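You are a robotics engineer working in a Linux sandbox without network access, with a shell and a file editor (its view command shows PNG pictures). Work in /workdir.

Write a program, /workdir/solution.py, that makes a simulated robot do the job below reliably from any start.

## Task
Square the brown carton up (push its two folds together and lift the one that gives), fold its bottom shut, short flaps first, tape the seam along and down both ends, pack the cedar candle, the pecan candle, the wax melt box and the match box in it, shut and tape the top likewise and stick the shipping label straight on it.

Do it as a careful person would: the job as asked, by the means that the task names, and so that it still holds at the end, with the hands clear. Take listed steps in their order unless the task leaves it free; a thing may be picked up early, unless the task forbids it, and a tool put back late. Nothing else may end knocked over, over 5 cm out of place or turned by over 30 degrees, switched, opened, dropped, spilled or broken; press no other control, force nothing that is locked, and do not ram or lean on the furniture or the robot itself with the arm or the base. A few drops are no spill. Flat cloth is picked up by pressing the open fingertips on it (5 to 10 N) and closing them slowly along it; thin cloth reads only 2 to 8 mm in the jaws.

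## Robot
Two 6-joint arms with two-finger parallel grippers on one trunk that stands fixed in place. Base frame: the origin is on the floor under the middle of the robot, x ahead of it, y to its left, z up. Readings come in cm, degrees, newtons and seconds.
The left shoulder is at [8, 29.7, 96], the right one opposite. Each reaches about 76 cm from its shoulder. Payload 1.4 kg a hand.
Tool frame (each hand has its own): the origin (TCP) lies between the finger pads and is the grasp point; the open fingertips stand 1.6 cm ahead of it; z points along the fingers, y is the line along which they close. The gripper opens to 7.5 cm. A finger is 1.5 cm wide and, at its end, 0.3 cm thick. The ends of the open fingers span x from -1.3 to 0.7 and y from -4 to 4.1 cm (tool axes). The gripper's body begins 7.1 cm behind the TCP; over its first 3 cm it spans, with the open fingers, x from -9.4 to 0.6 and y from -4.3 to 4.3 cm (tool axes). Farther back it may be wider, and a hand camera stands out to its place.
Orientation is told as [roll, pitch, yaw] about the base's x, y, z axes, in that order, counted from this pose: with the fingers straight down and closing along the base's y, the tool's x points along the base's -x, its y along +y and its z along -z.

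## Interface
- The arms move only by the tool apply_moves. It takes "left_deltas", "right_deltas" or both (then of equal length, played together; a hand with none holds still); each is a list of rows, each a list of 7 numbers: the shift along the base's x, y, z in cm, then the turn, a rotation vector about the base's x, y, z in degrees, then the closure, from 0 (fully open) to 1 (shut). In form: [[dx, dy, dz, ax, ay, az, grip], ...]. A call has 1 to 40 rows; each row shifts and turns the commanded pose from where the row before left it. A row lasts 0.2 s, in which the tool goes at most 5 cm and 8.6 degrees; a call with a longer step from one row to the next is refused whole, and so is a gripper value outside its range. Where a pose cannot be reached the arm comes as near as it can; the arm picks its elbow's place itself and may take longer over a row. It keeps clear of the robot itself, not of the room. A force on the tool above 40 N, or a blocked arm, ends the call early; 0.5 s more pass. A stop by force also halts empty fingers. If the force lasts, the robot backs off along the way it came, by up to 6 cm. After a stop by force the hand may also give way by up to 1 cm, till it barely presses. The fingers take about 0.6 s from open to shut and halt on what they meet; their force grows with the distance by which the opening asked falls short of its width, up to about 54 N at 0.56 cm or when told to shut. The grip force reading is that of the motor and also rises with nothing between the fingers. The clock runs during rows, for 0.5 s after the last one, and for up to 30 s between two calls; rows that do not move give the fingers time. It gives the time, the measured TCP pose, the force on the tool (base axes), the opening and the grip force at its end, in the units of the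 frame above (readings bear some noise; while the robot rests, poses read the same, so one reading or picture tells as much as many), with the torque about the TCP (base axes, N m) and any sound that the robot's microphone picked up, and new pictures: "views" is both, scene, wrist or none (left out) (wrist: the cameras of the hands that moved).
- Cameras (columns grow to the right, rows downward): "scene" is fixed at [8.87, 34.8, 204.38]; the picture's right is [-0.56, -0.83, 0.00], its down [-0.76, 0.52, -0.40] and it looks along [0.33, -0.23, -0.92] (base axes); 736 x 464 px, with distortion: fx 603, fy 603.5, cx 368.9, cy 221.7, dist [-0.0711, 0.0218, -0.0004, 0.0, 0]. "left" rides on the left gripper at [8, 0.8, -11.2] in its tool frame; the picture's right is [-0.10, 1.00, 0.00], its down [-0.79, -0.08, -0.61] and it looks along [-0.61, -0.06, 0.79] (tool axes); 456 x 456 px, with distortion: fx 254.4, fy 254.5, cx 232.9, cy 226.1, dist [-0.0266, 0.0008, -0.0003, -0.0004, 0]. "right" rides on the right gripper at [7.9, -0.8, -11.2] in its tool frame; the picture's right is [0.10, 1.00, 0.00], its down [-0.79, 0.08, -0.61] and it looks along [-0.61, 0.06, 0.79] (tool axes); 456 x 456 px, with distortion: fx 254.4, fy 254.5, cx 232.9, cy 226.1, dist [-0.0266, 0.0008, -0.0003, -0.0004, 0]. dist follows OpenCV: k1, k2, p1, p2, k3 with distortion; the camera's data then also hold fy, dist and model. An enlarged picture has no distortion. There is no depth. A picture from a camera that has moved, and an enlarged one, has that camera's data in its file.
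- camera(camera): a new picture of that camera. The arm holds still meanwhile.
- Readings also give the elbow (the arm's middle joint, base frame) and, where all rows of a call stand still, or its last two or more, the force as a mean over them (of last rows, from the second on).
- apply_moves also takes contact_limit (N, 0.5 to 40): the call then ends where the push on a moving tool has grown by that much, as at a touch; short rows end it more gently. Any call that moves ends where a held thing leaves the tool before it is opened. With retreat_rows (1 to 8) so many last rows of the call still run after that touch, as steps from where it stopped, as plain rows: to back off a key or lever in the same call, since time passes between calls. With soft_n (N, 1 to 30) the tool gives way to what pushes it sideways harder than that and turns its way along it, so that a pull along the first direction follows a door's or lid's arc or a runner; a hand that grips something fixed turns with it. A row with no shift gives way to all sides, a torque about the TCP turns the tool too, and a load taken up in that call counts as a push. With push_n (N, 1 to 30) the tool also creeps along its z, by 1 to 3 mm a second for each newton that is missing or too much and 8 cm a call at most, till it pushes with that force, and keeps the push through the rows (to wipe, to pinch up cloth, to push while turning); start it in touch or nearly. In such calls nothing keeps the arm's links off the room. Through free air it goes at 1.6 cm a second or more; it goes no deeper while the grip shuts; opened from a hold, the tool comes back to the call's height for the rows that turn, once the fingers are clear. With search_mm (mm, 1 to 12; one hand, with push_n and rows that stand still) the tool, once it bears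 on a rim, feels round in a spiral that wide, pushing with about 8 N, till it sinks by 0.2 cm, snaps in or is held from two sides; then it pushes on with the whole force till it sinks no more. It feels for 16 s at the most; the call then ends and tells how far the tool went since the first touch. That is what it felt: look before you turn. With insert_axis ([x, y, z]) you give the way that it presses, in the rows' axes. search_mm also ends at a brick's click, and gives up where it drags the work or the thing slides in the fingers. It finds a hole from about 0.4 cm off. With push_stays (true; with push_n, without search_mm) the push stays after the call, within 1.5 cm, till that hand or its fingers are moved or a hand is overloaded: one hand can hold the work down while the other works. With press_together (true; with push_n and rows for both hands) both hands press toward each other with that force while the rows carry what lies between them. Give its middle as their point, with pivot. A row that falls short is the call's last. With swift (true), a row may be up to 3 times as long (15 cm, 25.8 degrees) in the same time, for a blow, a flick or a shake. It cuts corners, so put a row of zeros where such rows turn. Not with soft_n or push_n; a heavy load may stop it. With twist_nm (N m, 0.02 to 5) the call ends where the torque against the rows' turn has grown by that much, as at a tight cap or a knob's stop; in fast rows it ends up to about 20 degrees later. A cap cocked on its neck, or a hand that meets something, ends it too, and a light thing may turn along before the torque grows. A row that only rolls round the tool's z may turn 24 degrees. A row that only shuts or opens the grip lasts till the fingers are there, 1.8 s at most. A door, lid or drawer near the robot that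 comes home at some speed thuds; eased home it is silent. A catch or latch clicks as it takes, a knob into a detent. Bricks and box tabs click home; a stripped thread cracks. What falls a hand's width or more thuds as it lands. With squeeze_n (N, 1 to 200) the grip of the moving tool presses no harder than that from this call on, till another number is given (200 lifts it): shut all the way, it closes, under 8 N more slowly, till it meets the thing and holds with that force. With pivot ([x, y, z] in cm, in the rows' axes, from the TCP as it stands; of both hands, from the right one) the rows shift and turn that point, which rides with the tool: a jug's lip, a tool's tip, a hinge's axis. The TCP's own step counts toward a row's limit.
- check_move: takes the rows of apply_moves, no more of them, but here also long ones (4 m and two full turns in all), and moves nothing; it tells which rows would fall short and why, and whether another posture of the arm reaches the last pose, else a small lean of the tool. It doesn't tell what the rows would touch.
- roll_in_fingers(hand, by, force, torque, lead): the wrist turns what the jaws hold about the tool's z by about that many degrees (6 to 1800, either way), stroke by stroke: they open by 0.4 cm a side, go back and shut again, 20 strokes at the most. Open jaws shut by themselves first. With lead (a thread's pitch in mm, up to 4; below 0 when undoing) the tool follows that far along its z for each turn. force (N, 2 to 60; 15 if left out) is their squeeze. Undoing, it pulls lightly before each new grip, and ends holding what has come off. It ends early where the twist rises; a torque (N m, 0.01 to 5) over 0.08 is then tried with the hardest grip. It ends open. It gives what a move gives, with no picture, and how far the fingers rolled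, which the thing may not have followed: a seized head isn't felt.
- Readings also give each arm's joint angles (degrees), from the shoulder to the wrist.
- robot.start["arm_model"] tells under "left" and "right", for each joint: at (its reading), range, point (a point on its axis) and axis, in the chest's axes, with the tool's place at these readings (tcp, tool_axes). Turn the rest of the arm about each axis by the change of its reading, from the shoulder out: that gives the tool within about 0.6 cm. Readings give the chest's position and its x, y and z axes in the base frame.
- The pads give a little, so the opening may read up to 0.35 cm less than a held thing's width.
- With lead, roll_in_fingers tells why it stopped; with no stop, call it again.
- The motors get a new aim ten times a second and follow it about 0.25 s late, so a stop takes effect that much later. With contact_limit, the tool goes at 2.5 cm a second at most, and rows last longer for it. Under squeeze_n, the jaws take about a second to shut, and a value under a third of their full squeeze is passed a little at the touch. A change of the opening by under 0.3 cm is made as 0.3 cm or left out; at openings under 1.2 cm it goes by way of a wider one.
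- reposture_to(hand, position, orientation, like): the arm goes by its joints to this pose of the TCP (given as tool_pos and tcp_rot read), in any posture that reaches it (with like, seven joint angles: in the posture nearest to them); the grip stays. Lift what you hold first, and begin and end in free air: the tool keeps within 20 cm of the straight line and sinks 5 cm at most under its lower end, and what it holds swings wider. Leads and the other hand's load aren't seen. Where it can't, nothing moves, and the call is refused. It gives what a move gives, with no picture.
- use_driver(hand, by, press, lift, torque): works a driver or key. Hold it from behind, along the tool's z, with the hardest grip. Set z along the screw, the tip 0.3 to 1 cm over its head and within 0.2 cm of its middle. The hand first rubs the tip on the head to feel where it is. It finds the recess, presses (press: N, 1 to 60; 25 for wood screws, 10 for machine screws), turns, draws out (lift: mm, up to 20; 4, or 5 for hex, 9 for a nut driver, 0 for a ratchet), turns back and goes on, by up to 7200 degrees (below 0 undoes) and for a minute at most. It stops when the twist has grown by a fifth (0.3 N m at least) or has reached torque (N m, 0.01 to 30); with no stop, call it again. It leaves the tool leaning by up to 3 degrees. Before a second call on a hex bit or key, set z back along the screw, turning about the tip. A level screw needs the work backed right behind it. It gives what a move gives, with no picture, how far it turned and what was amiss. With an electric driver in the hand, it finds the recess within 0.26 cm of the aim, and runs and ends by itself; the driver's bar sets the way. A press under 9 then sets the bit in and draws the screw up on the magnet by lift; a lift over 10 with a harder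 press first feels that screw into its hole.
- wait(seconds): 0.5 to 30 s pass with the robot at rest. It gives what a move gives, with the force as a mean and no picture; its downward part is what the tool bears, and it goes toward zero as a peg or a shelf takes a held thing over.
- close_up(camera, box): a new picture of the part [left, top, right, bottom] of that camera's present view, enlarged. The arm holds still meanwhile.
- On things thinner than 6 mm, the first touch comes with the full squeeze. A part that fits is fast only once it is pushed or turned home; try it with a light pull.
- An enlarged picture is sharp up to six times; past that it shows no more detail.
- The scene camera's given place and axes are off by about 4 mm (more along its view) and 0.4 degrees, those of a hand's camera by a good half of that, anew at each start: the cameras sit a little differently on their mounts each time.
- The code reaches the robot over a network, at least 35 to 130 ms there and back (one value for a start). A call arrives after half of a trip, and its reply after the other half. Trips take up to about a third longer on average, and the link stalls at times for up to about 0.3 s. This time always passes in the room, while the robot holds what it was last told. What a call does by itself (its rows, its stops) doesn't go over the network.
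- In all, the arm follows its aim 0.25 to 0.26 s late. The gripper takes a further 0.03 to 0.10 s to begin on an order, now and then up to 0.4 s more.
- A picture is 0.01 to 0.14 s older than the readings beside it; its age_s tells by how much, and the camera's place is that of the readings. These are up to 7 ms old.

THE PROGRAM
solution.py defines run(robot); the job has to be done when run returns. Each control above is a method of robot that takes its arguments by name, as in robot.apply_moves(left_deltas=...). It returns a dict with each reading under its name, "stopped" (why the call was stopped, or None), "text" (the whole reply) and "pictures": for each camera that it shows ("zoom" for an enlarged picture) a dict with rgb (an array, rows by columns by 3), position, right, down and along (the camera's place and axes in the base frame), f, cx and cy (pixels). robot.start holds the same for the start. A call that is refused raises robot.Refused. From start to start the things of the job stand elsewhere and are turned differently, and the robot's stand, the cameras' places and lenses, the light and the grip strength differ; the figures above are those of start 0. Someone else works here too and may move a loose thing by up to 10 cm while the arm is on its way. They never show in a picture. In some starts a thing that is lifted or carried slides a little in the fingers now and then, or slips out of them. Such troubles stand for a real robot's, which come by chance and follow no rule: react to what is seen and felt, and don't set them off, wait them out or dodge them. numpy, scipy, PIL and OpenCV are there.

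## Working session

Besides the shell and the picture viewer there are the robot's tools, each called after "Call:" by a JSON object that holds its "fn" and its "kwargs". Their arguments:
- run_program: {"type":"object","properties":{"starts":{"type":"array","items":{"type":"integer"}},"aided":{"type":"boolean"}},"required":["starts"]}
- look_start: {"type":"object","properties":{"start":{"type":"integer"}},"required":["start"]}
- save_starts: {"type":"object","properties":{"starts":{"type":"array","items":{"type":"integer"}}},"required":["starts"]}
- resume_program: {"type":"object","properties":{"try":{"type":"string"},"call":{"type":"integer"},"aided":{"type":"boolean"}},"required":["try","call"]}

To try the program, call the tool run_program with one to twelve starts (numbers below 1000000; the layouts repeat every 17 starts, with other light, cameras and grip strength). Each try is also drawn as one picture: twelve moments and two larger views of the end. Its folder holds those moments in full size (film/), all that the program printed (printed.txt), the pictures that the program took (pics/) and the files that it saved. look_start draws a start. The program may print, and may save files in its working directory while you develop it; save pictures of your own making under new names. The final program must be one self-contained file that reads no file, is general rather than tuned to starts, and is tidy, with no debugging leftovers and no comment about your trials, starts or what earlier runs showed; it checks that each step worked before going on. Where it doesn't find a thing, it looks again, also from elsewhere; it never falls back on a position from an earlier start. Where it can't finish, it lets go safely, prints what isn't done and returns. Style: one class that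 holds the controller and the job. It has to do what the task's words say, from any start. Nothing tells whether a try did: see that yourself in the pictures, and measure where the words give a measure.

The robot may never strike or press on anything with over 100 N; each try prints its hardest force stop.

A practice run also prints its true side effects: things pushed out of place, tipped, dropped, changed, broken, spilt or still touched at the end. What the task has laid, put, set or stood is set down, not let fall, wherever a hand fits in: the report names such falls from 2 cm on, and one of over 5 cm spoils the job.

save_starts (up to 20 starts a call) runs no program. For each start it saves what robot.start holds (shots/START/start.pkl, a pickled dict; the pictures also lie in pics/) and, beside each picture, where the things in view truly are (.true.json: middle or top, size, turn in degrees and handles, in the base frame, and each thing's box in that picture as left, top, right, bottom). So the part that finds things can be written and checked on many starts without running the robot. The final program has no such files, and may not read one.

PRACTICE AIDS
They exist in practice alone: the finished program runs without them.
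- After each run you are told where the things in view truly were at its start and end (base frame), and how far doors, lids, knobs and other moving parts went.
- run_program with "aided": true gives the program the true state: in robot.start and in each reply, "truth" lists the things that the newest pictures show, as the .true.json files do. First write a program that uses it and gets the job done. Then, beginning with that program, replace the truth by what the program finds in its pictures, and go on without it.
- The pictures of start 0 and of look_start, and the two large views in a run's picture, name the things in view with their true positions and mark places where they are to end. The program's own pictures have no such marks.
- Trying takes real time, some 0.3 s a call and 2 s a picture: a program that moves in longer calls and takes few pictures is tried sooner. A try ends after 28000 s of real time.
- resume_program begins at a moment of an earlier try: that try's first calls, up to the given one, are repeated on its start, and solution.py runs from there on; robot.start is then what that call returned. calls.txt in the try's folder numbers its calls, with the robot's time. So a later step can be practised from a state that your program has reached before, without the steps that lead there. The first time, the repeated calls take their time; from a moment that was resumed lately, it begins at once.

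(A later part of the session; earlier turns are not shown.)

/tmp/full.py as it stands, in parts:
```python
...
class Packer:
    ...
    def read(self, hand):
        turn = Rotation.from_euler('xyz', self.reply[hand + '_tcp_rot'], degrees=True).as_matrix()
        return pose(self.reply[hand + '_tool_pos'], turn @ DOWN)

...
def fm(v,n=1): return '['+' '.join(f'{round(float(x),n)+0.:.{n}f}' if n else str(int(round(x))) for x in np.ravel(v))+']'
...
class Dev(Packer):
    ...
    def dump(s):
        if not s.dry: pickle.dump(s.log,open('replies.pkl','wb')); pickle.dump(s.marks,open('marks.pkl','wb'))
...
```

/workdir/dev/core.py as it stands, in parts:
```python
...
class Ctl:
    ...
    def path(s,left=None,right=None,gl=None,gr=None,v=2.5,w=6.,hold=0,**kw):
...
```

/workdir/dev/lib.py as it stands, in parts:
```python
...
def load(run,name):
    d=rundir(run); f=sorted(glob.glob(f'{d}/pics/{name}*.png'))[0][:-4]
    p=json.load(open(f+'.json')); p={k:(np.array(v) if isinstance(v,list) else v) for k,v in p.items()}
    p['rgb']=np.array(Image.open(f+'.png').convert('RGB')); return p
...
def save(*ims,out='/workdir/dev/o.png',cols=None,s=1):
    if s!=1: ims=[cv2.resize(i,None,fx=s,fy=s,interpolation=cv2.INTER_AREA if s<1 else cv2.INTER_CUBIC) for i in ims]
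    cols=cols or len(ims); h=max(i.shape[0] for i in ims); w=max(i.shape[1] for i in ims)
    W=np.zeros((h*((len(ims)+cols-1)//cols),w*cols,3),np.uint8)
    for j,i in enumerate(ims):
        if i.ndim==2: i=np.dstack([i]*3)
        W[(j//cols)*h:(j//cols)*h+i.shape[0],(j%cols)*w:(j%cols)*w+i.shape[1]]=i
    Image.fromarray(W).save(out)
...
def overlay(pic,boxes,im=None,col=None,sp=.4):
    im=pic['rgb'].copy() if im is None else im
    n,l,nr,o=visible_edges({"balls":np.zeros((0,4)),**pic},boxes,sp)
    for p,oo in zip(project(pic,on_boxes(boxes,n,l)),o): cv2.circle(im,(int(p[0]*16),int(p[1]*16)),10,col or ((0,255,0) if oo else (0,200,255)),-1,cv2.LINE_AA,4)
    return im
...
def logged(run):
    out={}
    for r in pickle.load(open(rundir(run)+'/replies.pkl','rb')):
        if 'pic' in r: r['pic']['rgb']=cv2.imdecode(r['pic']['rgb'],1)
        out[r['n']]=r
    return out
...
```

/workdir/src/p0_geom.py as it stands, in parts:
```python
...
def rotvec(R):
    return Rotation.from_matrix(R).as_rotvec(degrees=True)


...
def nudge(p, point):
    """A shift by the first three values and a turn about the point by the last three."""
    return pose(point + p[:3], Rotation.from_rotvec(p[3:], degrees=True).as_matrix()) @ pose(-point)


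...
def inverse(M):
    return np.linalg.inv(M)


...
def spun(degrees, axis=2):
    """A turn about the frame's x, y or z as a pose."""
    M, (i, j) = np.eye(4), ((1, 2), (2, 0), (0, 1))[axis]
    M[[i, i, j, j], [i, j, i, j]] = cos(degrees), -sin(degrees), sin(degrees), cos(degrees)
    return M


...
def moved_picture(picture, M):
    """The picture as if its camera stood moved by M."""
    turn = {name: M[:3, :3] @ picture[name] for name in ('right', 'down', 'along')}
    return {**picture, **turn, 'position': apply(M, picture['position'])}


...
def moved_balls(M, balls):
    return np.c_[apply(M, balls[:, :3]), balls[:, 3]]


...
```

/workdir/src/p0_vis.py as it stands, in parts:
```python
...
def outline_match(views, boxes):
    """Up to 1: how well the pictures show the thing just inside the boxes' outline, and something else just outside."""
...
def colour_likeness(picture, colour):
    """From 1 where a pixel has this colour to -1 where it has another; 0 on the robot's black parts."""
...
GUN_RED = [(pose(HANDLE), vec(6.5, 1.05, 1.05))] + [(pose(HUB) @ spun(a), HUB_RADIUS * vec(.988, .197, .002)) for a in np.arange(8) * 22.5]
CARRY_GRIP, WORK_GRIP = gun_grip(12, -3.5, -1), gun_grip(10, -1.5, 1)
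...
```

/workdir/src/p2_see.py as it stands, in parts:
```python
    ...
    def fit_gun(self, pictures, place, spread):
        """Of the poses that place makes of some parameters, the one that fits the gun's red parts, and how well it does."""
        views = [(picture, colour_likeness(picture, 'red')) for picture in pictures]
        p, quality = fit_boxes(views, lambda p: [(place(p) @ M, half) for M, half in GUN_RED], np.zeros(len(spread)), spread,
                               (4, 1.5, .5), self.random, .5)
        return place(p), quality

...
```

```bash
cd /workdir && grep -n "def " src/p2_see.py src/p0_vis.py src/p0_geom.py | cut -c1-150; sed -n '/def fit_gun/,/def spot(/p' src/p2_see.py | head -70
```

```text
src/p2_see.py:4:    def placed(self, camera, picture):
src/p2_see.py:10:    def picture(self, camera, points=None):
src/p2_see.py:20:    def lens(self, hand):
src/p2_see.py:24:    def lookouts(self, hand, target, distance, steep=.65):
src/p2_see.py:33:    def look_over(self, hand, target, distance=30):
src/p2_see.py:42:    def look_at_carton(self, flaps=(), doubt=1.5, hands=(), bent=1.):
src/p2_see.py:54:        def state(p):
src/p2_see.py:62:        def fit(start):
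src/p2_see.py:78:    def carton_moved(self, **options):
src/p2_see.py:88:    def till_still(self, **options):
src/p2_see.py:96:    def find_carton(self):
src/p2_see.py:110:    def sight_of_carton(self, camera):
src/p2_see.py:125:    def calibrate(self):
src/p2_see.py:155:    def find_bench(self):
src/p2_see.py:176:    def spot(self, picture, colour, shape, near, radius):
src/p2_see.py:182:    def see_items(self, picture, names=tuple(ITEMS), radius=14):
src/p2_see.py:197:    def fit_gun(self, pictures, place, spread):
src/p2_see.py:204:    def see_gun(self, picture):
src/p2_see.py:221:    def spot_label(self, picture, expected, radius):
src/p2_see.py:235:    def see_label(self, picture):
src/p2_see.py:243:    def see_cloth(self, picture):
src/p2_see.py:251:    def seek(self, hand, see, places, what, distance=32):
src/p2_see.py:259:    def get_bearings(self):
src/p2_see.py:269:    def survey(self):
src/p0_vis.py:3:def first_hits(origin, directions, boxes):
src/p0_vis.py:14:def hidden(eye, points, balls):
src/p0_vis.py:22:def shown(picture, points):
src/p0_vis.py:27:def edge_samples(boxes, spacing):
src/p0_vis.py:39:def on_boxes(boxes, numbers, local):
src/p0_vis.py:44:def visible_edges(picture, boxes, spacing):
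src/p0_vis.py:63:def edge_evidence(picture, likeness, pixels, normals, outline, offsets):
src/p0_vis.py:82:def fit_boxes(views, build, guess, spread, reaches, random, spacing=1.):
src/p0_vis.py:109:def outline_match(views, boxes):
src/p0_vis.py:125:def climb(slopes, evidence, strayed, random):
src/p0_vis.py:145:def colour_masks(picture, colour):
src/p0_vis.py:156:def colour_likeness(picture, colour):
src/p0_vis.py:165:def paper_likeness(picture, points):
src/p0_vis.py:172:def blobs(picture, colour):
src/p0_vis.py:181:def fit_outline(picture, outline, build, spread):
src/p0_vis.py:193:def sightings(picture, colour, shape):
src/p0_vis.py:207:def disc(radius, x, y, z):
src/p0_vis.py:211:def block(length, width, low, high):
src/p0_vis.py:215:def flat_carton(picture):
src/p0_vis.py:237:def likeliest_shift(picture, likeness, points, doubt):
src/p0_vis.py:248:def solve_errors(sights, middle):
src/p0_vis.py:253:    def misfit(sight, p):
src/p0_vis.py:288:def top_of(picture, name, floor, half):
src/p0_vis.py:307:def item_grip(name, yaw, tilt, side=0.):
src/p0_vis.py:313:def item_balls(name):
src/p0_vis.py:319:def tilt_inside(out):
src/p0_vis.py:324:def lean_inside(name, y):
src/p0_vis.py:329:def fingers_inside(name, x, y, height):
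src/p0_vis.py:336:def berth(name, grip):
src/p0_vis.py:344:def pushed_side(name, M):
src/p0_vis.py:353:def tape_share(picture, frame, xs):
src/p0_vis.py:365:def quarters(K):
src/p0_geom.py:80:def vec(*values):
src/p0_geom.py:84:def unit(v):
src/p0_geom.py:88:def sin(degrees):
src/p0_geom.py:92:def cos(degrees):
src/p0_geom.py:96:def heading(v):
src/p0_geom.py:100:def wrap(degrees, period=360):
src/p0_geom.py:104:def rot(axis, degrees):
src/p0_geom.py:108:def rotvec(R):
src/p0_geom.py:112:def axes(z, x):
src/p0_geom.py:119:def pose(position=(0, 0, 0), R=np.eye(3)):
src/p0_geom.py:125:def tip_pose(point, R, aside=0.):
src/p0_geom.py:130:def leaning(yaw=0., outward=0., leftward=0.):
src/p0_geom.py:135:def nudge(p, point):
src/p0_geom.py:140:def apply(M, points):
src/p0_geom.py:144:def inverse(M):
src/p0_geom.py:148:def shifted(M, step):
src/p0_geom.py:152:def backed(M, distance):
src/p0_geom.py:156:def turned(M, point, axis, degrees):
src/p0_geom.py:161:def blend(A, B, s):
src/p0_geom.py:166:def steps_between(A, B, step, turn):
src/p0_geom.py:171:def densified(poses, step=3., turn=10.):
src/p0_geom.py:179:def in_step(paths, step, turn):
src/p0_geom.py:190:def arm_base(hand):
src/p0_geom.py:194:def solve_joints(hand, M, offsets=0., give=0.):
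src/p0_geom.py:218:def arm_frames(hand, q):
src/p0_geom.py:240:def loaded(hand, M, force, point=None):
src/p0_geom.py:249:def base_error(hand, errors):
src/p0_geom.py:253:def true_pose(hand, read, errors):
src/p0_geom.py:258:def read_pose(hand, true, errors):
src/p0_geom.py:262:def camera_error(hand, read, errors):
src/p0_geom.py:267:def hand_balls(hand, gap):
src/p0_geom.py:280:def arm_balls(hand, q, tool_balls):
src/p0_geom.py:295:def box_gap(balls, box):
src/p0_geom.py:303:def arm_gap(balls, others):
src/p0_geom.py:310:def box_corners(M, half):
src/p0_geom.py:314:def spun(degrees, axis=2):
src/p0_geom.py:321:def wall_frame(wall, angle=90.):
src/p0_geom.py:329:def flap_frame(wall, end, fold=0., angle=90.):
src/p0_geom.py:334:def carton_plates(K, folds=None, angle=90.):
src/p0_geom.py:345:def plate_corners(plates):
src/p0_geom.py:349:def plate_points(plates):
src/p0_geom.py:354:def apart(K, other):
src/p0_geom.py:359:def standing(K, folds=None, angle=90.):
src/p0_geom.py:364:def lying(flat, angle):
src/p0_geom.py:369:def lying_frame(K, angle):
src/p0_geom.py:374:def carry_path(start, end, corners, count=12):
src/p0_geom.py:385:def carton_holds(start, end):
src/p0_geom.py:398:def pinch_span(hold):
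src/p0_geom.py:402:def project(picture, points):
src/p0_geom.py:415:def in_view(picture, points, border=2):
src/p0_geom.py:421:def moved_picture(picture, M):
src/p0_geom.py:427:def rays(picture, pixels):
src/p0_geom.py:435:def seen_at(picture, image, points):
src/p0_geom.py:441:def grid(frame, xs, ys, z=0.):
src/p0_geom.py:445:def tint(picture, blur=1.):
src/p0_geom.py:451:def card_colour(picture, points):
src/p0_geom.py:458:def card_likeness(picture, card):
src/p0_geom.py:466:def card_views(pictures, points):
src/p0_geom.py:471:def palm_pose(K, end, wall, style, angle):
src/p0_geom.py:485:def creasing_path(K, flap, style):
src/p0_geom.py:492:def seam_frame(K, end):
src/p0_geom.py:497:def gun_grip(tilt, along, facing):
src/p0_geom.py:502:def gun_on(seam, along, height, lean):
src/p0_geom.py:508:def moved_balls(M, balls):
src/p0_geom.py:512:def label_grip(roll, turn, slid=(0, 0, 0)):
src/p0_geom.py:517:def label_end(label, dip, raised=0.):
src/p0_geom.py:523:def hanging_label(droop):
    def fit_gun(self, pictures, place, spread):
        """Of the poses that place makes of some parameters, the one that fits the gun's red parts, and how well it does."""
        views = [(picture, colour_likeness(picture, 'red')) for picture in pictures]
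        p, quality = fit_boxes(views, lambda p: [(place(p) @ M, half) for M, half in GUN_RED], np.zeros(len(spread)), spread,
                               (4, 1.5, .5), self.random, .5)
        return place(p), quality

    def see_gun(self, picture):
        """Notes where the picture shows the gun lying. False if it does not show it."""
        height = TABLE + GUN_HEIGHT
        hubs, handles = ([M[:3, 3] for misfit, M in sightings(picture, 'red', shape) if misfit < .25]
                         for shape in (disc(HUB_RADIUS, 0, 0, height + HUB[2]), block(13, 2.2, height - 1.1, height + 1.1)))
        span = (HUB - HANDLE) * (1, 1, 0)
        between = pose(-(HUB + HANDLE) / 2 * (1, 1, 0))
        guesses = [pose((hub + handle) / 2 + height * Z) @ spun(heading(hub - handle) - heading(span)) @ between
                   for hub in hubs for handle in handles if abs(np.linalg.norm(hub - handle) - np.linalg.norm(span)) < 1.2]
        for guess in guesses[:3] + [self.gun] * (self.gun is not None):
            H, quality = self.fit_gun([picture], lambda p: guess @ pose((p[0], p[1], 0)) @ spun(p[2]), (1.5, 1.5, 8))
            self.log_('gun', H, quality * 10)
            if quality > .55:
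                self.place_gun(H)
                return True
        return False

    def spot_label(self, picture, expected, radius):
        """The pose, level with the expected one and near it, at which the picture shows the label; or None."""
        level = expected[2, 3] * Z
        patches = sorted(sightings(picture, 'white', box_corners(pose(level), LABEL_HALF)), key=lambda sight: sight[0])
        guesses = [shifted(M, level) for misfit, M in patches if misfit < .7 and np.linalg.norm((M - expected)[:2, 3]) < radius]
        for guess in guesses[:3] + [expected]:
            place = lambda p: guess @ pose((p[0], p[1], 0)) @ spun(p[2])
            views = [(picture, paper_likeness(picture, grid(guess, np.arange(-5, 6.), np.arange(-3, 4.))))]
            p, quality = fit_boxes(views, lambda p: [(place(p), LABEL_HALF)], np.zeros(3), (1, 1, 8), (2, .6), self.random, .5)
            self.log_('label', place(p), quality * 10)
            if quality > .7 and shown(picture, box_corners(place(p), LABEL_HALF)).mean() > .7:
                return pose(place(p)[:3, 3]) @ spun(wrap(heading(place(p)[:, 0]), 180))
        return None

    def see_label(self, picture):
        """Notes where the picture shows the label on its feeder. False if it does not show it."""
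        M = self.spot_label(picture, pose((self.bench[0], self.bench[1] - 28, LABEL_HEIGHT)) if self.label is None else self.label, 25)
        if M is not None:
            self.label = M
            self.world['feeder'], self.world['feeder label'] = (M @ pose((2.55, 0, -3.8)), vec(5.75, 5.8, 3.7)), (M, LABEL_HALF)
        return M is not None

    def see_cloth(self, picture):
        """Notes the heap of cloth beside the gun as something to keep clear of."""
        points = grid(np.eye(4), np.arange(15, 75.), np.arange(20, 100.), TABLE + 2)
        heap = points[(seen_at(picture, colour_masks(picture, 'teal')[2].astype(np.uint8), points) > 0) & shown(picture, points)]
        if len(heap) > 30:
            low, high = np.quantile(heap, (.01, .99), axis=0) + vec((0, 0, -2), (0, 8, 5))
            self.world['cloth'] = (pose((low + high) / 2), (high - low) / 2)

    def seek(self, hand, see, places, what, distance=32):
        """Looks from above each of the places in turn till the thing is seen."""
        for place in places:
            self.look_over(hand, place, distance)
            if see(self.picture(hand)):
                return
        raise RuntimeError(f'the {what} is not to be seen')

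    def get_bearings(self):
        """Finds the flat carton, and calibrates the arms on it."""
        self.world['unknown'] = (pose((70, 0, TABLE)), vec(50, 120, 8))
        for hand in SIDE:
            self.park(hand)
        self.find_carton()
        self.world['board'] = (pose((self.carton[0, 3] + REACH + 3, 0, TABLE), rot(Y, 35)) @ pose((0, 0, 16)), vec(.3, 40, 16))
        if not self.calibrate():
```

```bash
cd /workdir && cat dev/lib.py; grep -n "GUN\|ROLLER\|_GRIP" src/p0_geom.py | cut -c1-190; sed -n '/^def gun_grip/,/^def gun_on/p' src/p0_geom.py; ls runs | tail -22 | tr '\n' ' '
```

```text
import os,sys,json,glob,pickle
from PIL import Image
for f in sorted(glob.glob('/workdir/src/p[0-8]*.py')): pass
exec(''.join(open(f).read() for f in sorted(glob.glob('/workdir/src/p[0-8]*.py')))+open('/workdir/src/dev.py').read())
def rundir(run): return sorted(glob.glob('/workdir/runs/*'))[-1] if run=='L' else (run if '/' in run else sorted(glob.glob(f'/workdir/runs/{run.replace(".","_start")}*'))[0])
def load(run,name):
    d=rundir(run); f=sorted(glob.glob(f'{d}/pics/{name}*.png'))[0][:-4]
    p=json.load(open(f+'.json')); p={k:(np.array(v) if isinstance(v,list) else v) for k,v in p.items()}
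    p['rgb']=np.array(Image.open(f+'.png').convert('RGB')); return p
def ortho(pic,x0,x1,y0,y1,z,k=40,grid=1,M=np.eye(4)):
    xs=x1-(np.arange(int((x1-x0)*k))+.5)/k; ys=y1-(np.arange(int((y1-y0)*k))+.5)/k
    P=apply(M,np.stack(np.broadcast_arrays(xs[:,None],ys[None,:],z),-1))
    uv=project(pic,P).astype(np.float32)
    im=cv2.remap(pic['rgb'],uv[...,0],uv[...,1],cv2.INTER_CUBIC)
    if grid:
        for x in range(int(np.ceil(x0)),int(x1)+1):
            if x%grid: continue
            cv2.putText(im,str(x),(0,int((x1-x)*k)+4),0,.35,(255,255,0))
            for y in range(int(np.ceil(y0)),int(y1)+1):
                if y%grid==0: cv2.circle(im,(int((y1-y)*k),int((x1-x)*k)),1,(0,255,255),-1)
        for y in range(int(np.ceil(y0)),int(y1)+1):
            if y%grid==0: cv2.putText(im,str(y),(int((y1-y)*k)-7,10),0,.35,(255,255,0))
    return im
def save(*ims,out='/workdir/dev/o.png',cols=None,s=1):
    if s!=1: ims=[cv2.resize(i,None,fx=s,fy=s,interpolation=cv2.INTER_AREA if s<1 else cv2.INTER_CUBIC) for i in ims]
    cols=cols or len(ims); h=max(i.shape[0] for i in ims); w=max(i.shape[1] for i in ims)
    W=np.zeros((h*((len(ims)+cols-1)//cols),w*cols,3),np.uint8)
    for j,i in enumerate(ims):
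        if i.ndim==2: i=np.dstack([i]*3)
        W[(j//cols)*h:(j//cols)*h+i.shape[0],(j%cols)*w:(j%cols)*w+i.shape[1]]=i
    Image.fromarray(W).save(out)
def truth_of(i):
    Tt={}
    for c in ['scene','left','right']:
        for t in json.load(open(f'/workdir/shots/{i}/pics/000_{c}.true.json'))['things']: Tt[t['name']]=t
    return Tt
OFF={0:(0,0),1:(-10,-5),2:(5,-5),3:(5,5),4:(0,5),5:(5,-5),6:(-5,0),7:(-5,0),8:(-10,-5),9:(-10,0),10:(0,-5),11:(-5,-5),12:(-5,5),13:(-5,5),14:(-10,-5),15:(0,-5),16:(0,10)}
def overlay(pic,boxes,im=None,col=None,sp=.4):
    im=pic['rgb'].copy() if im is None else im
    n,l,nr,o=visible_edges({"balls":np.zeros((0,4)),**pic},boxes,sp)
    for p,oo in zip(project(pic,on_boxes(boxes,n,l)),o): cv2.circle(im,(int(p[0]*16),int(p[1]*16)),10,col or ((0,255,0) if oo else (0,200,255)),-1,cv2.LINE_AA,4)
    return im
def shot(i,cam='scene'):
    st=pickle.load(open(f'/workdir/shots/{i}/start.pkl','rb')); p=st['pictures'][cam]
    return {k:np.array(v) if isinstance(v,list) else v for k,v in p.items()},st
def logged(run):
    out={}
    for r in pickle.load(open(rundir(run)+'/replies.pkl','rb')):
        if 'pic' in r: r['pic']['rgb']=cv2.imdecode(r['pic']['rgb'],1)
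        out[r['n']]=r
    return out
def show(run,ns,h=400,cols=3):
    L=logged(run); al=[n for n in L if 'pic' in L[n]]; ims=[]
    for n in ns:
        n=al[n] if n<0 else min(al,key=lambda a:abs(a-n)); i=L[n]['pic']['rgb']; i=cv2.resize(i,(int(i.shape[1]*h/i.shape[0]),h),interpolation=cv2.INTER_AREA)
        cv2.putText(i,str(n),(2,14),0,.5,(255,255,0)); ims.append(i)
    save(*ims,cols=min(cols,len(ims)))
def ctl(run,mark):
    class Dry: pass
    c=Dev.__new__(Dev); c.__dict__.update(pickle.loads(pickle.load(open(rundir(run)+'/marks.pkl','rb'))[mark])); c.dry=True; return c
def trueK(r):
    c=Dev.__new__(Dev); c.now={t['name']:t for t in r['truth']}; return c.K(),c.lw()
def dryctl(i):
    import io,contextlib
    g=dict(globals()); g['ns']={}; src=open('/workdir/dev/dry.py').read(); exec(src[src.index('class Dry'):src.index('if __name__')],g)
    d=g['Dry'](i); c=DryDev(d); c.verbose=False
    with contextlib.redirect_stdout(io.StringIO()): c.survey()
    return c
54:GUN_HEIGHT, GUN_WEIGHT, HANDLE_WIDTH = 2.9, 5., 2.2
56:GUN_CENTRE, ROLLER = np.array([4., 1, 0]), np.array([16.55, -3.3, 0])
57:GUN_BALLS = np.array([(x, 0, 0, 1.7) for x in (-11.5, -9, -6.5, -4, -1.5)]
505:    return seam @ pose(vec(along, 0, height) - R @ ROLLER, R)
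def gun_grip(tilt, along, facing):
    """The tool's pose in the gun's frame: tilted toward the head, its camera on that side (facing 1) or behind (-1)."""
    return pose((along, 0, 0), axes(vec(sin(tilt), 0, -cos(tilt)), facing * X))


def gun_on(seam, along, height, lean):
086_start186 087_start177 088_start177 089_start174 090_start174 091_start187 091_start188 091_start189 091_start190 091_start191 091_start192 091_start193 091_start194 091_start195 091_start196 091_start197 091_start198 092_start187 092_start196 093_start187 094_start196 095_start196 
```

```bash
cd /workdir && sed -n 50,79p src/p0_geom.py; sed -n '/^def fit_boxes/,/^def colour_masks/p' src/p0_vis.py; ls runs/091_start187/pics | grep png | sed -n '1,200p' | tr '\n' ' ' | cut -c1-1500; cat dev/pics.py
```

```text
# The way of the fingers astride a wall: how far below its hinge, and how far inside of it.
ASTRIDE = (-8, .8), (-5.5, .8), (-3, 1.2), (-1, 1.6), (.4, 1.6), (1.8, 1.6), (3, 1.6), (3, .4)

# The tape gun. Its frame has its origin at the head end of the handle, x toward the head and z along the roll's axis.
GUN_HEIGHT, GUN_WEIGHT, HANDLE_WIDTH = 2.9, 5., 2.2
HUB, HUB_RADIUS, HANDLE = np.array([5.9, 2.8, 2.5]), 3.67, np.array([-6.5, 0, 0])
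GUN_CENTRE, ROLLER = np.array([4., 1, 0]), np.array([16.55, -3.3, 0])
GUN_BALLS = np.array([(x, 0, 0, 1.7) for x in (-11.5, -9, -6.5, -4, -1.5)]
                     + [(6.15 + 2.7 * np.cos(a), 2.7 + 2.7 * np.sin(a), 0, 3.1) for a in np.arange(8) * np.pi / 4]
                     + [(x, y, z, 1.3) for x, y in ((1, -1.3), (8, -2), (13, -2), (16.5, -3.3)) for z in (-1.7, 1.7)])

# The roller's way round the seam: along it, above it, the gun's lean, and the push along the seam and down.
ONTO_THE_TOP = [(3, 5, -40, 0, 0), (3, 3, -40, 0, 0), (3, 1.2, -40, 0, 0), (3, 1.2, -40, 0, 8)]
UP_THE_WALL = [(-15, -4.8, 0, 0, 0), (-13.5, -4.8, 3, 0, 0), (-12.05, -4.8, 6, 0, 0), (-12.05, -4.8, 6, 6, 0),
               (-12.05, -3, 6, 6, 0), (-12.05, -1, 6, 4, 0), (-12.05, .4, 6, 1.8, 0), (-10, 1.3, 4, 0, 0),
               (-8.5, 1.2, -1, 0, 8), (-6.8, 1.2, -9, 0, 10), (-5, 1.2, -17, 0, 10), (-1, 1.2, -31, 0, 10), (3, 1.2, -40, 0, 9)]
DOWN_THE_WALL = [(6, 1.2, -45, 0, 8), (9.5, 1.2, -50, 0, 6.5), (11.5, 1, -52, 0, 3), (12.05, -.5, -52, -1.5, 0),
                 (12.05, -2, -52, -5, 0), (12.05, -5.5, -52, -6, 0)]
CUT = [(12.05, -5.2, -42, -6, 0), (12.2, -5, -31, -7, 0), (12.6, -5, -19, -7, 0), (16, -5, -15, 0, 0), (18, -1, -10, 0, 0)]

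# The label lies on its feeder. Its frame has x toward its far end.
LABEL_LENGTH, LABEL_WIDTH, LABEL_HEIGHT, LABEL_BITE = 11.4, 7.6, 83.5, 1.3
LABEL_HALF = np.array([LABEL_LENGTH / 2, LABEL_WIDTH / 2, .01])
LABEL_DROOP, LABEL_DIP, LABEL_ASIDE, DAB = 16., 30., 2.6, 7.

# Colours as the direction and its spread in the plane of log(red / green) and log(blue / green).
HUES = {'green': (-138, 25), 'orange': (-54, 14), 'red': (-10, 17), 'purple': (55, 35), 'teal': (178, 20)}
CARD_TINT = np.array([.21, -.33, 4.8])


def fit_boxes(views, build, guess, spread, reaches, random, spacing=1.):
    """The parameters for which the boxes that build makes of them lie on the edges in the pictures, and how well (0 to 1).

    Views: pictures with the likeness of their pixels to the thing. Reaches: cm searched in each round.
    """
    guess, spread = np.array(guess, float), np.array(spread, float)
    best, bins = guess, 24
    for reach in reaches:
        boxes, moved = build(best), [build(best + step) for step in np.diag(.02 * spread)]
        slopes, evidence = [], []
        for picture, likeness in views:
            numbers, local, normals, outline = visible_edges(picture, boxes, spacing)
            if len(numbers) < 8:
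                continue
            points = on_boxes(boxes, numbers, local)
            pixels = project(picture, points)
            pitch = np.maximum(.5, reach / bins * picture['f'] / ((points - picture['position']) @ picture['along']))
            slopes.append([((project(picture, on_boxes(b, numbers, local)) - pixels) * normals).sum(1) / pitch / .02 for b in moved])
            evidence.append(edge_evidence(picture, likeness, pixels, normals, outline, pitch[:, None] * np.arange(-bins - 4, bins + 5)))
        if not slopes:
            return guess, 0.
        slopes, evidence = np.hstack(slopes), np.vstack(evidence)
        step, quality = climb(slopes, evidence, (best - guess) / spread, random)
        best = best + step * spread
    return best, quality


def outline_match(views, boxes):
    """Up to 1: how well the pictures show the thing just inside the boxes' outline, and something else just outside."""
    matches = []
    for picture, likeness in views:
        numbers, local, normals, outline = visible_edges(picture, boxes, 1.)
        if outline.any():
            points = on_boxes(boxes, numbers, local)
            pixels = project(picture, points)
            step = .6 * picture['f'] * normals / ((points - picture['position']) @ picture['along'])[:, None]
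            inside, outside = (cv2.remap(likeness, *(pixels + way * step).astype(np.float32).T[:, None], cv2.INTER_LINEAR)[0]
                               for way in (-1, 1))
            clear = np.isinf(first_hits(picture['position'], unit(rays(picture, pixels + step)), boxes)[0])
            matches.extend((inside - outside)[outline & clear] / 2)
    return np.mean(matches or 0)


def climb(slopes, evidence, strayed, random):
    """The step of the parameters, in units of their spread, that gathers the most evidence, sought from coarse to fine."""
    count, width = evidence.shape
    places, rows = np.arange(width), np.arange(count)
    shape = np.linalg.inv(np.eye(len(slopes)) + slopes @ slopes.T / count / (width / 6) ** 2)
    steps = random.multivariate_normal(0 * strayed, shape, 1500) * random.uniform(.2, 1.5, (1500, 1))
    steps[0] = 0
    for blur in (4, 3, 2, 1.5, 1, 1, .7, .7):
        field = (evidence[:, None] * np.exp(-.5 * ((places[:, None] - places) / blur) ** 2)).max(-1)
        at = np.clip(steps @ slopes + width // 2, 0, width - 1.001)
        low = at.astype(int)
        gathered = (field[rows, low] * (low + 1 - at) + field[rows, low + 1] * (at - low)).sum(1)
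        order = np.argsort(((steps + strayed) ** 2).sum(1) * .25 - gathered)[:60]
        kept, quality = steps[order], gathered[order[0]] / count
        jitter = random.normal(size=(600, len(slopes))) * (random.random((600, len(slopes))) < .3) @ np.linalg.cholesky(shape).T
        pairs = kept[random.integers(60, size=(3, 600))]
        steps = np.vstack([kept, pairs[0] + .6 * (pairs[1] - pairs[2]) + .12 * blur * jitter])
    return kept[0], quality


def colour_masks(picture, colour):
000_left.png 000_right.png 000_scene.png 003_scene.png 004_zoom.png 005_zoom.png 008_left.png 010_left.png 013_left.png 015_left.png 018_left.png 020_left.png 024_right.png 027_right.png 029_right.png 032_right.png 034_right.png 036_right.png 039_scene.png 040_scene.png 043_right.png 048_left.png 050_left.png 054_zoom.png 055_left.png 056_right.png 079_zoom.png 089_zoom.png 098_zoom.png 103_zoom.png 115_zoom.png 119_zoom.png 131_zoom.png 137_zoom.png 144_zoom.png 151_zoom.png 161_zoom.png 166_zoom.png 167_left.png 175_zoom.png 176_left.png 180_zoom.png 191_zoom.png 195_zoom.png 203_zoom.png 208_zoom.png 218_zoom.png 223_zoom.png 233_zoom.png 238_zoom.png 248_zoom.png 252_left.png 261_zoom.png 263_scene.png 265_left.png 271_left.png 279_left.png 287_zoom.png 292_zoom.png 296_left.png 347_scene.png 350_zoom.png 355_zoom.png 365_zoom.png 371_zoom.png 
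exec(open('/workdir/dev/lib.py').read())
run=sys.argv[1]; h=330; cols=4; ims=[]
for a in sys.argv[2:]:
    if a[0]=='h': h=int(a[1:])
    elif a[0]=='c': cols=int(a[1:])
for a in sys.argv[2:]:
    if a[0] in 'hc': continue
    i=np.array(Image.open(sorted(glob.glob(f'{rundir(run)}/film/{a[1:]}*'))[0]).convert('RGB')) if a[0]=='f' else load(run,a)['rgb']
    i=cv2.resize(i,(int(i.shape[1]*h/i.shape[0]),h),interpolation=cv2.INTER_AREA); cv2.putText(i,a,(2,14),0,.5,(255,255,0)); ims.append(i)
rows=[np.hstack(ims[k:k+cols]) for k in range(0,len(ims),cols)]
save(*rows,cols=1)
```

```bash
cd /workdir && python3 dev/pics.py 091.187 252 265 271 279 296 347 h300 c3; sed -n 250,300p runs/091_start187/calls.txt | cut -c1-110; cat runs/091_start187/printed.txt
```

```text
250 520.3 s apply_moves
251 520.4 s close_up
252 529.7 s apply_moves
253 530.5 s apply_moves
254 530.6 s camera
255 532.4 s apply_moves
256 536.8 s apply_moves
257 539.5 s apply_moves
258 541.7 s apply_moves
259 542.8 s apply_moves
260 544.0 s apply_moves
261 545.6 s apply_moves
262 547.3 s apply_moves
263 550.1 s apply_moves
264 551.0 s apply_moves
265 552.1 s apply_moves
266 553.2 s apply_moves
267 554.5 s apply_moves
268 556.7 s apply_moves
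269 557.6 s apply_moves
270 558.4 s apply_moves
271 559.3 s apply_moves
272 560.4 s apply_moves
273 563.2 s apply_moves
274 564.0 s apply_moves
275 565.5 s apply_moves
276 567.0 s apply_moves
277 568.8 s apply_moves
278 572.2 s apply_moves
279 573.0 s apply_moves
280 574.6 s apply_moves
281 576.1 s apply_moves
282 578.0 s apply_moves
283 584.4 s apply_moves
284 585.8 s apply_moves
285 589.3 s apply_moves
286 593.5 s apply_moves
287 596.3 s apply_moves
288 597.4 s apply_moves
289 598.4 s reposture_to
290 599.3 s apply_moves
291 600.4 s reposture_to
292 601.4 s apply_moves
293 602.7 s reposture_to
294 603.7 s apply_moves
295 606.1 s apply_moves
296 607.0 s reposture_to
297 609.8 s apply_moves
298 611.0 s reposture_to
299 616.8 s apply_moves
300 617.9 s reposture_to
Could not tape the bottom: the tape gun slipped out of the fingers.
Could not tape the bottom: the tape gun slipped out of the fingers.
Could not clear the hands: the left hand is held up on its way.
Could not tape the bottom: the left hand cannot reach its next place.
Could not tape the bottom: the left hand cannot reach its next place.
Could not put the tape gun back: the left hand cannot reach its next place.
Not done: tape the bottom, pack the match box, pack the wax melt box, pack the cedar candle, pack the pecan candle, fold the top shut, tape the top, put the tape gun back, lay the label on, press the label on
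```

View /workdir/dev/o.png

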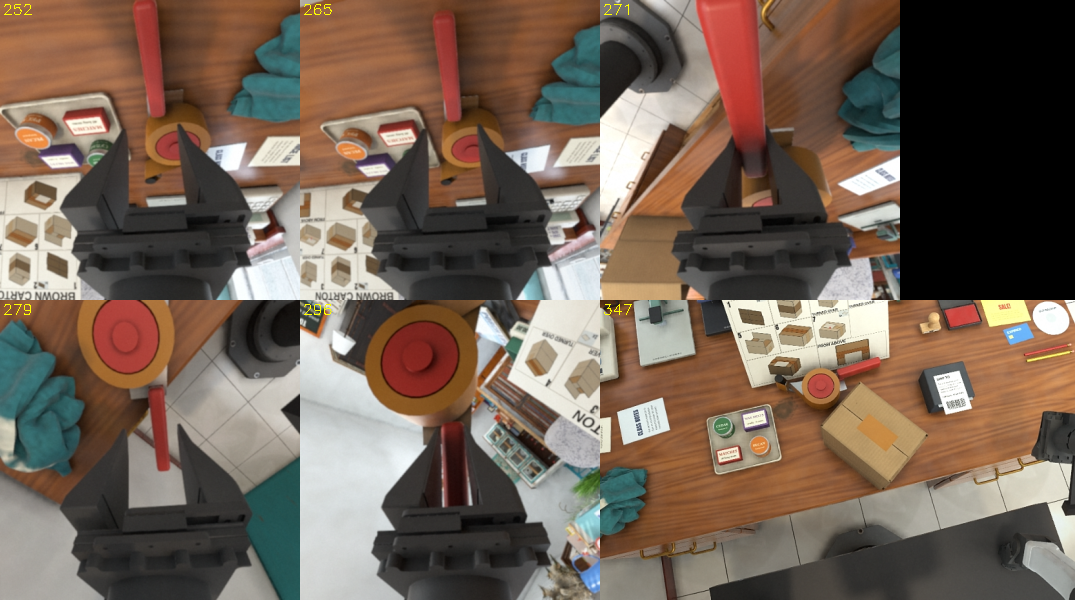

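```bash
cd /workdir && grep -n "GUN_RED" -A3 src/p0_*.py | cut -c1-200 | head; sed -n '/^def colour_masks/,/^def paper_likeness/p' src/p0_vis.py; sed -n '/^def nudge/,/^def apply/p' src/p0_geom.py; sed -n 4,23p src/p2_see.py; cat > dev/gripset.py <<'EOF'
exec(open('/workdir/dev/lib.py').read())
out=[]
for d in sorted(glob.glob('/workdir/runs/08[56]*'))+sorted(glob.glob('/workdir/runs/09[23]*')):
    if not os.path.exists(d+'/replies.pkl'): continue
    L=logged(d); gap=None
    for n,r in L.items():
        gap=r.get('left_finger_gap',gap)
        if 'pic' in r and r['st']['cam']=='left' and r['st']['grip'] is not None and 1.5<gap<2.4:
            M=r['st']['M']['left']; g=r['st']['grip']
            nom=min((WORK_GRIP,CARRY_GRIP),key=lambda G:np.abs(G-g).sum())
            p=moved_picture(r['pic'],inverse(M)); p['balls']=moved_balls(inverse(M),r['pic']['balls'])
            out.append((os.path.basename(d),n,p,nom,g,gap))
pickle.dump(out,open('/tmp/gripset.pkl','wb')); print(len(out)); print([(a[:3]+a[9:],n,gap) for a,n,_,_,_,gap in out][-12:])
EOF
python3 dev/gripset.py
```

```text
src/p0_vis.py:284:GUN_RED = [(pose(HANDLE), vec(6.5, 1.05, 1.05))] + [(pose(HUB) @ spun(a), HUB_RADIUS * vec(.988, .197, .002)) for a in np.arange(8) * 22.5]
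src/p0_vis.py-285-CARRY_GRIP, WORK_GRIP = gun_grip(12, -3.5, -1), gun_grip(10, -1.5, 1)
src/p0_vis.py-286-
src/p0_vis.py-287-
def colour_masks(picture, colour):
    """Masks of the pixels that have this colour, from a lenient one to a strict one."""
    red, blue, light = np.moveaxis(tint(picture, .8), -1, 0)
    strength = np.hypot(red, blue)
    if colour == 'white':
        return [(strength < .17) & (light > level) for level in (4.85, 5.1, 5.3)]
    hue, spread = HUES[colour]
    near = np.abs(wrap(np.degrees(np.arctan2(blue, red)) - hue)) < spread
    return [near & (strength > level) for level in (.13, .25, .42, .62)]


def colour_likeness(picture, colour):
    """From 1 where a pixel has this colour to -1 where it has another; 0 on the robot's black parts."""
    red, blue, light = np.moveaxis(tint(picture, .8), -1, 0)
    hue, spread = HUES[colour]
    strength, off = np.hypot(red, blue), np.abs(wrap(np.degrees(np.arctan2(blue, red)) - hue))
    likeness = np.minimum(2.5 * (1 - off / spread), 8 * (strength - .3)).clip(-1, 1)
    return np.where((strength < .22) & (light < 4.4), 0, likeness).astype(np.float32)


def paper_likeness(picture, points):
def nudge(p, point):
    """A shift by the first three values and a turn about the point by the last three."""
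    return pose(point + p[:3], Rotation.from_rotvec(p[3:], degrees=True).as_matrix()) @ pose(-point)


def apply(M, points):
    def placed(self, camera, picture):
        """The picture with its camera where it truly is, and with the balls that cover the robot."""
        fix = self.scene_fix if camera == 'scene' else camera_error(camera, self.read(camera), self.errors[camera])
        balls = np.vstack([self.balls(hand, solve_joints(hand, self.measured(hand))[0]) for hand in SIDE])
        return {**moved_picture(picture, fix), 'balls': balls}

    def picture(self, camera, points=None):
        """A new picture; with points, enlarged to the part round them."""
        if points is None:
            return self.placed(camera, self.call('camera', camera=camera)['pictures'][camera])
        whole = self.placed(camera, self.scene if camera == 'scene' else self.lens(camera))
        pixels, size = project(whole, points), np.array(whole['rgb'].shape[1::-1]) - 1
        low, high = pixels.min(0).clip(0, size - 80), pixels.max(0).clip(80, size)
        box = [int(value) for value in (*low, *np.maximum(high, low + 80))]
        return self.placed(camera, self.call('close_up', camera=camera, box=box)['pictures']['zoom'])

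    def lens(self, hand):
        """A picture's data for this hand's camera at the pose that it reads now."""
        return moved_picture(self.lenses[hand], self.read(hand))

208
[('086186', 601, 2.18), ('086186', 631, 2.18), ('086186', 665, 2.18), ('086186', 678, 2.18), ('092187', 186, 2.19), ('092187', 206, 2.19), ('092187', 236, 2.19), ('092187', 271, 2.19), ('092196', 211, 2.17), ('092196', 231, 2.17), ('092196', 261, 2.17), ('092196', 298, 2.17)]
```

```bash
cd /workdir && cat > dev/griptest.py <<'EOF'
exec(open('/workdir/dev/lib.py').read())
D=pickle.load(open('/tmp/gripset.pkl','rb'))
b=[d for d in D if d[0]=='092_start187' and d[1]==206][0]
for run,n in (('091.187','296'),('093.187','311')):
    D.append((run,n,{**b[2],'rgb':load(run,n)['rgb']},WORK_GRIP,WORK_GRIP,2.2))
pickle.dump(D,open('/tmp/gripset2.pkl','wb'))
c=Dev.__new__(Dev); c.random=np.random.default_rng(0)
def one(pic,grip):
    H,q=c.fit_gun([pic],lambda p:nudge(p,np.zeros(3))@inverse(grip),(.6,.1,.4,1,10,1))
    m=outline_match([(pic,colour_likeness(pic,'red'))],[(H@M,h) for M,h in GUN_RED])
    return inverse(H),q,m
def desc(nom,g):
    E=inverse(nom)@g; return f'{rotvec(E[:3,:3])[1]:.0f}{fm((g-nom)[:3,3])}'
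def job(d):
    name,n,pic,nom,g0,gap=d; o=[]
    for a in (0,25,50):
        g,q,m=one(pic,g0@spun(a,1)); o.append((q,m,rotvec((inverse(nom)@g)[:3,:3])[1],*(g-nom)[:3,3]))
    return np.array(o)
if __name__=='__main__':
    from multiprocessing import Pool
    R=np.array(Pool(4).map(job,D)); np.save('/tmp/gripres.npy',R)
    work=np.array([np.allclose(d[3],WORK_GRIP) for d in D])
    for w in (True,False):
        r=R[:-2][work[:-2]==w]
        for k in range(3): print(w,len(r),k,np.quantile(r[:,k],(0,.05,.5,.95,1),axis=0).T[[0,1,2,3,5]].round(2).tolist())
    print(R[-2:].round(2))
EOF
time python3 dev/griptest.py
```

```text
True 160 0 [[0.06, 0.76, 0.82, 0.91, 0.98], [-0.09, 0.61, 0.69, 0.79, 0.85], [-3.96, -1.72, 0.65, 8.47, 11.05], [-2.12, -0.55, -0.09, 0.15, 0.35], [-0.85, -0.57, -0.11, 0.34, 1.08]]
True 160 1 [[0.07, 0.67, 0.82, 0.93, 0.97], [-0.17, 0.61, 0.69, 0.79, 0.85], [-4.23, -1.86, 0.79, 16.73, 35.49], [-1.88, -0.54, -0.06, 0.19, 0.88], [-1.12, -0.7, -0.16, 0.31, 0.95]]
True 160 2 [[0.06, 0.29, 0.4, 0.55, 0.88], [-0.08, 0.26, 0.43, 0.58, 0.77], [-1.29, 38.06, 64.86, 81.02, 87.96], [-1.87, -0.55, -0.0, 0.41, 0.65], [-1.14, -0.92, -0.35, 0.19, 0.58]]
False 48 0 [[0.52, 0.54, 0.66, 0.75, 0.81], [0.54, 0.56, 0.66, 0.78, 0.8], [-8.82, -6.62, -4.03, -2.76, -1.62], [-1.04, -0.96, -0.37, 0.02, 0.99], [-0.62, -0.51, -0.18, -0.01, 0.12]]
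False 48 1 [[0.29, 0.43, 0.69, 0.77, 0.78], [0.25, 0.44, 0.66, 0.78, 0.79], [-10.87, -6.52, -3.43, 17.97, 33.0], [-1.14, -0.69, -0.09, 1.0, 1.25], [-1.2, -0.98, -0.29, -0.05, -0.04]]
False 48 2 [[0.2, 0.23, 0.29, 0.38, 0.55], [0.04, 0.09, 0.3, 0.47, 0.58], [34.85, 37.12, 45.99, 66.23, 69.57], [0.12, 0.21, 0.56, 0.88, 1.01], [-2.04, -1.22, -0.33, 0.4, 0.55]]
[[[ 0.65  0.36 16.49  0.32  0.09  1.85]
  [ 0.76  0.35 24.43  0.39  0.01  2.16]
  [ 0.83  0.39 20.5   0.84  0.01  1.74]]

 [[ 0.39  0.26 -4.03  0.89 -0.04  0.62]
  [ 0.49  0.39 16.17  0.39  0.04  2.11]
  [ 0.74  0.33 11.68  0.92  0.04  1.38]]]
real	0m29.943s
user	0m57.952s
sys	0m0.449s
```

```bash
cd /workdir && cat > dev/gripshow.py <<'EOF'
exec(open('/workdir/dev/lib.py').read())
D=pickle.load(open('/tmp/gripset2.pkl','rb')); R=np.load('/tmp/gripres.npy')
idx=list(np.argsort(R[:,0,1])[:6]); print([(D[i][0],D[i][1],R[i,0,:3].round(2).tolist()) for i in idx])
ims=[]
for i in idx+[0,1]:
    name,n,pic,nom,g,gap=D[i]; H=inverse(nom)
    im=overlay(pic,[(H@M,h) for M,h in GUN_RED]); cv2.putText(im,f'{name} {n}',(2,14),0,.5,(255,255,0)); ims.append(im)
save(*ims,cols=4,s=.7)
EOF
python3 dev/gripshow.py
```

```text
[('085_start149', 345, [0.06, -0.09, 6.21]), ('085_start145', 332, [0.07, -0.06, 3.38]), ('093.187', '311', [0.39, 0.26, -4.03]), ('091.187', '296', [0.65, 0.36, 16.49]), ('086_start182', 207, [0.64, 0.54, -4.66]), ('085_start148', 206, [0.64, 0.54, -5.08])]
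```

View /workdir/dev/o.png

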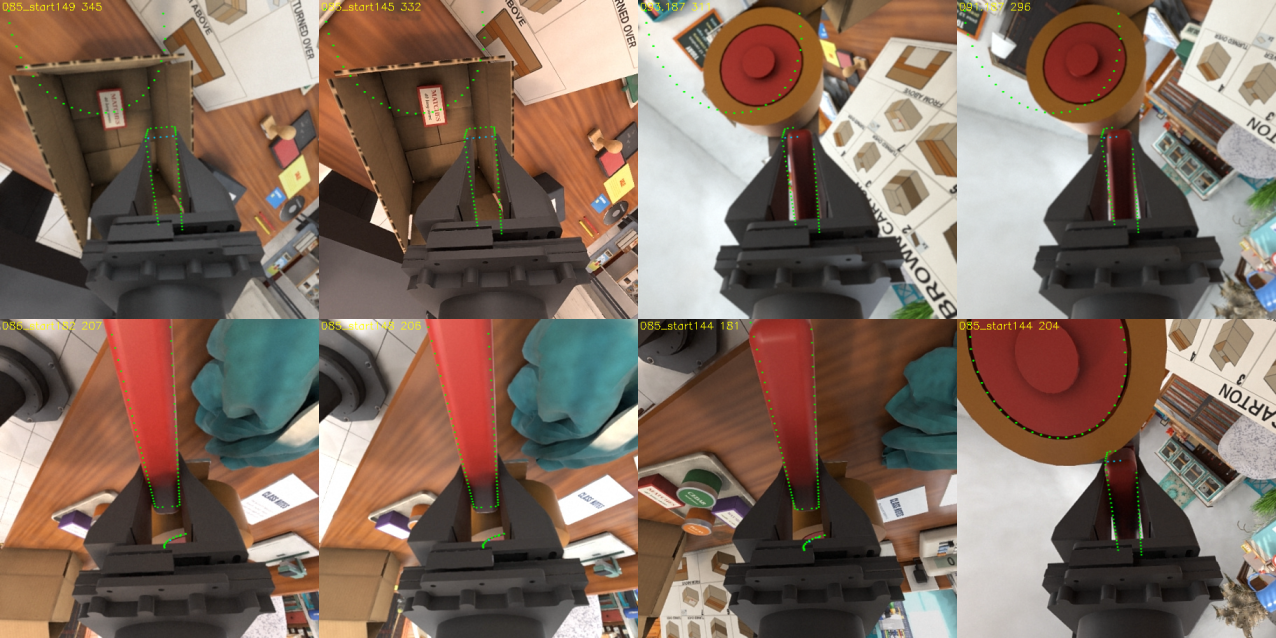

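```bash
cd /workdir && sed -i 's/for a in (0,25,50)/for a in (0,-25,-50)/; s/^b=\[d for d in D/D=[d for d in D if (d[0],d[1]) not in (("085_start149",345),("085_start145",332))]\nb=[d for d in D/' dev/griptest.py && python3 dev/griptest.py
```

```text
True 158 0 [[0.74, 0.77, 0.82, 0.92, 0.98], [0.59, 0.61, 0.69, 0.79, 0.86], [-4.22, -1.86, 0.52, 8.69, 10.69], [-2.11, -0.55, -0.08, 0.15, 0.33], [-0.84, -0.6, -0.12, 0.33, 0.91]]
True 158 1 [[0.74, 0.77, 0.82, 0.92, 0.96], [0.58, 0.61, 0.69, 0.79, 0.85], [-4.39, -1.98, 0.35, 8.36, 10.92], [-2.12, -0.56, -0.09, 0.15, 0.34], [-0.87, -0.57, -0.11, 0.32, 0.86]]
True 158 2 [[0.05, 0.11, 0.25, 1.0, 1.07], [-0.16, -0.07, 0.18, 0.83, 0.92], [-61.61, -56.39, -44.69, 5.61, 11.33], [-2.11, -0.93, -0.1, 0.28, 1.33], [-2.32, -0.69, 0.03, 0.68, 1.97]]
False 48 0 [[0.52, 0.54, 0.67, 0.75, 0.79], [0.53, 0.57, 0.67, 0.78, 0.8], [-8.68, -6.87, -4.07, -2.33, -0.38], [-1.03, -0.84, -0.38, 0.03, 0.91], [-0.63, -0.52, -0.18, -0.01, 0.12]]
False 48 1 [[0.48, 0.53, 0.62, 0.71, 0.76], [0.54, 0.58, 0.69, 0.79, 0.83], [-7.99, -6.54, -5.12, -3.54, -1.58], [-1.21, -1.15, -0.89, -0.5, -0.33], [-0.75, -0.48, -0.17, 0.03, 0.04]]
False 48 2 [[0.18, 0.18, 0.22, 0.27, 0.28], [0.11, 0.15, 0.21, 0.29, 0.31], [-60.59, -57.74, -55.74, -54.61, -54.28], [-0.54, -0.52, 0.24, 0.6, 0.69], [-0.23, -0.15, 0.04, 0.26, 0.47]]
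[[[  0.68   0.35  16.87   0.3    0.09   1.84]
  [  0.8    0.46  -7.88  -0.26  -0.04  -0.16]
  [  0.26   0.42 -28.18  -0.46  -0.03   0.22]]

 [[  0.43   0.09  12.58   0.43   0.04   2.15]
  [  0.51   0.    10.73   0.27   0.12   1.79]
  [  0.18   0.18 -36.08   0.17   0.17   0.65]]]
```

```bash
cd /workdir && cat > dev/gripshow.py <<'EOF'
exec(open('/workdir/dev/lib.py').read())
D=pickle.load(open('/tmp/gripset2.pkl','rb'))
ims=[]
for i in (-2,):
  for a in (-30,-45,-60,-75,-90):
    name,n,pic,nom,g,gap=D[i]; H=inverse(nom@spun(a,1))
    im=overlay(pic,[(H@M,h) for M,h in GUN_RED]); cv2.putText(im,f'{a}',(2,14),0,.5,(255,255,0)); ims.append(im[:330,60:340])
save(*ims,cols=5,s=.8)
EOF
python3 dev/gripshow.py; sed -n '/^def blobs/,/^def flat_carton/p' src/p0_vis.py
```

```text
def blobs(picture, colour):
    """The rays to the convex outlines of this colour's patches that lie wholly in the picture."""
    for mask in colour_masks(picture, colour):
        for contour in cv2.findContours(mask.astype(np.uint8), cv2.RETR_EXTERNAL, cv2.CHAIN_APPROX_SIMPLE)[0]:
            hull = cv2.convexHull(contour)[:, 0]
            if cv2.contourArea(hull) > 60 and hull.min() > 0 and (hull.max(0) < np.array(mask.shape[::-1]) - 1).all():
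                yield rays(picture, hull)


def fit_outline(picture, outline, build, spread):
    """The parameters for which the convex shape that build makes of them has this outline, and the misfit in cm."""
    middle = unit(unit(outline).mean(0))
    frame = axes(middle, picture['right'])
    ways = frame[:, :2] @ np.array([cos(np.arange(0, 360, 15)), sin(np.arange(0, 360, 15))])
    extent = lambda d: (d / (d @ middle)[:, None] @ ways).max(0)
    distance = (build(np.zeros(len(spread))).mean(0) - picture['position']) @ middle
    misfit = lambda p: (extent(build(p[1:] * spread) - picture['position']) - extent(outline)) * distance + .06 * p[0]
    p = least_squares(lambda p: np.r_[misfit(p) / .12, p], np.zeros(len(spread) + 1), diff_step=1e-3, max_nfev=15).x
    return p[1:] * spread, np.sqrt(np.mean(misfit(p) ** 2))


def sightings(picture, colour, shape):
    """The places, turned about the vertical, at which a patch of this colour fits the shape, each with its misfit in cm."""
    size = cv2.contourArea(cv2.convexHull(shape[:, :2].astype(np.float32)))
    for outline in blobs(picture, colour):
        if outline[:, 2].max() > -.3:
            continue
        flat = (picture['position'] + outline * (shape[:, 2].mean() - picture['position'][2]) / outline[:, 2:])[:, :2]
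        centre, (long, short), yaw = cv2.minAreaRect(flat.astype(np.float32))
        if .6 * size < long * short < 3.5 * size:
            place = lambda p: pose((centre[0] + p[0], centre[1] + p[1], 0)) @ spun(yaw + 90 * (short > long) + p[2])
            p, misfit = fit_outline(picture, outline, lambda p: apply(place(p), shape), vec(3, 3, 30))
            yield misfit, place(p)


def disc(radius, x, y, z):
    return np.array([(x + radius * cos(a), y + radius * sin(a), z) for a in range(0, 360, 10)])


def block(length, width, low, high):
    return box_corners(pose((0, 0, (low + high) / 2)), vec(length, width, high - low) / 2)


def flat_carton(picture):
```

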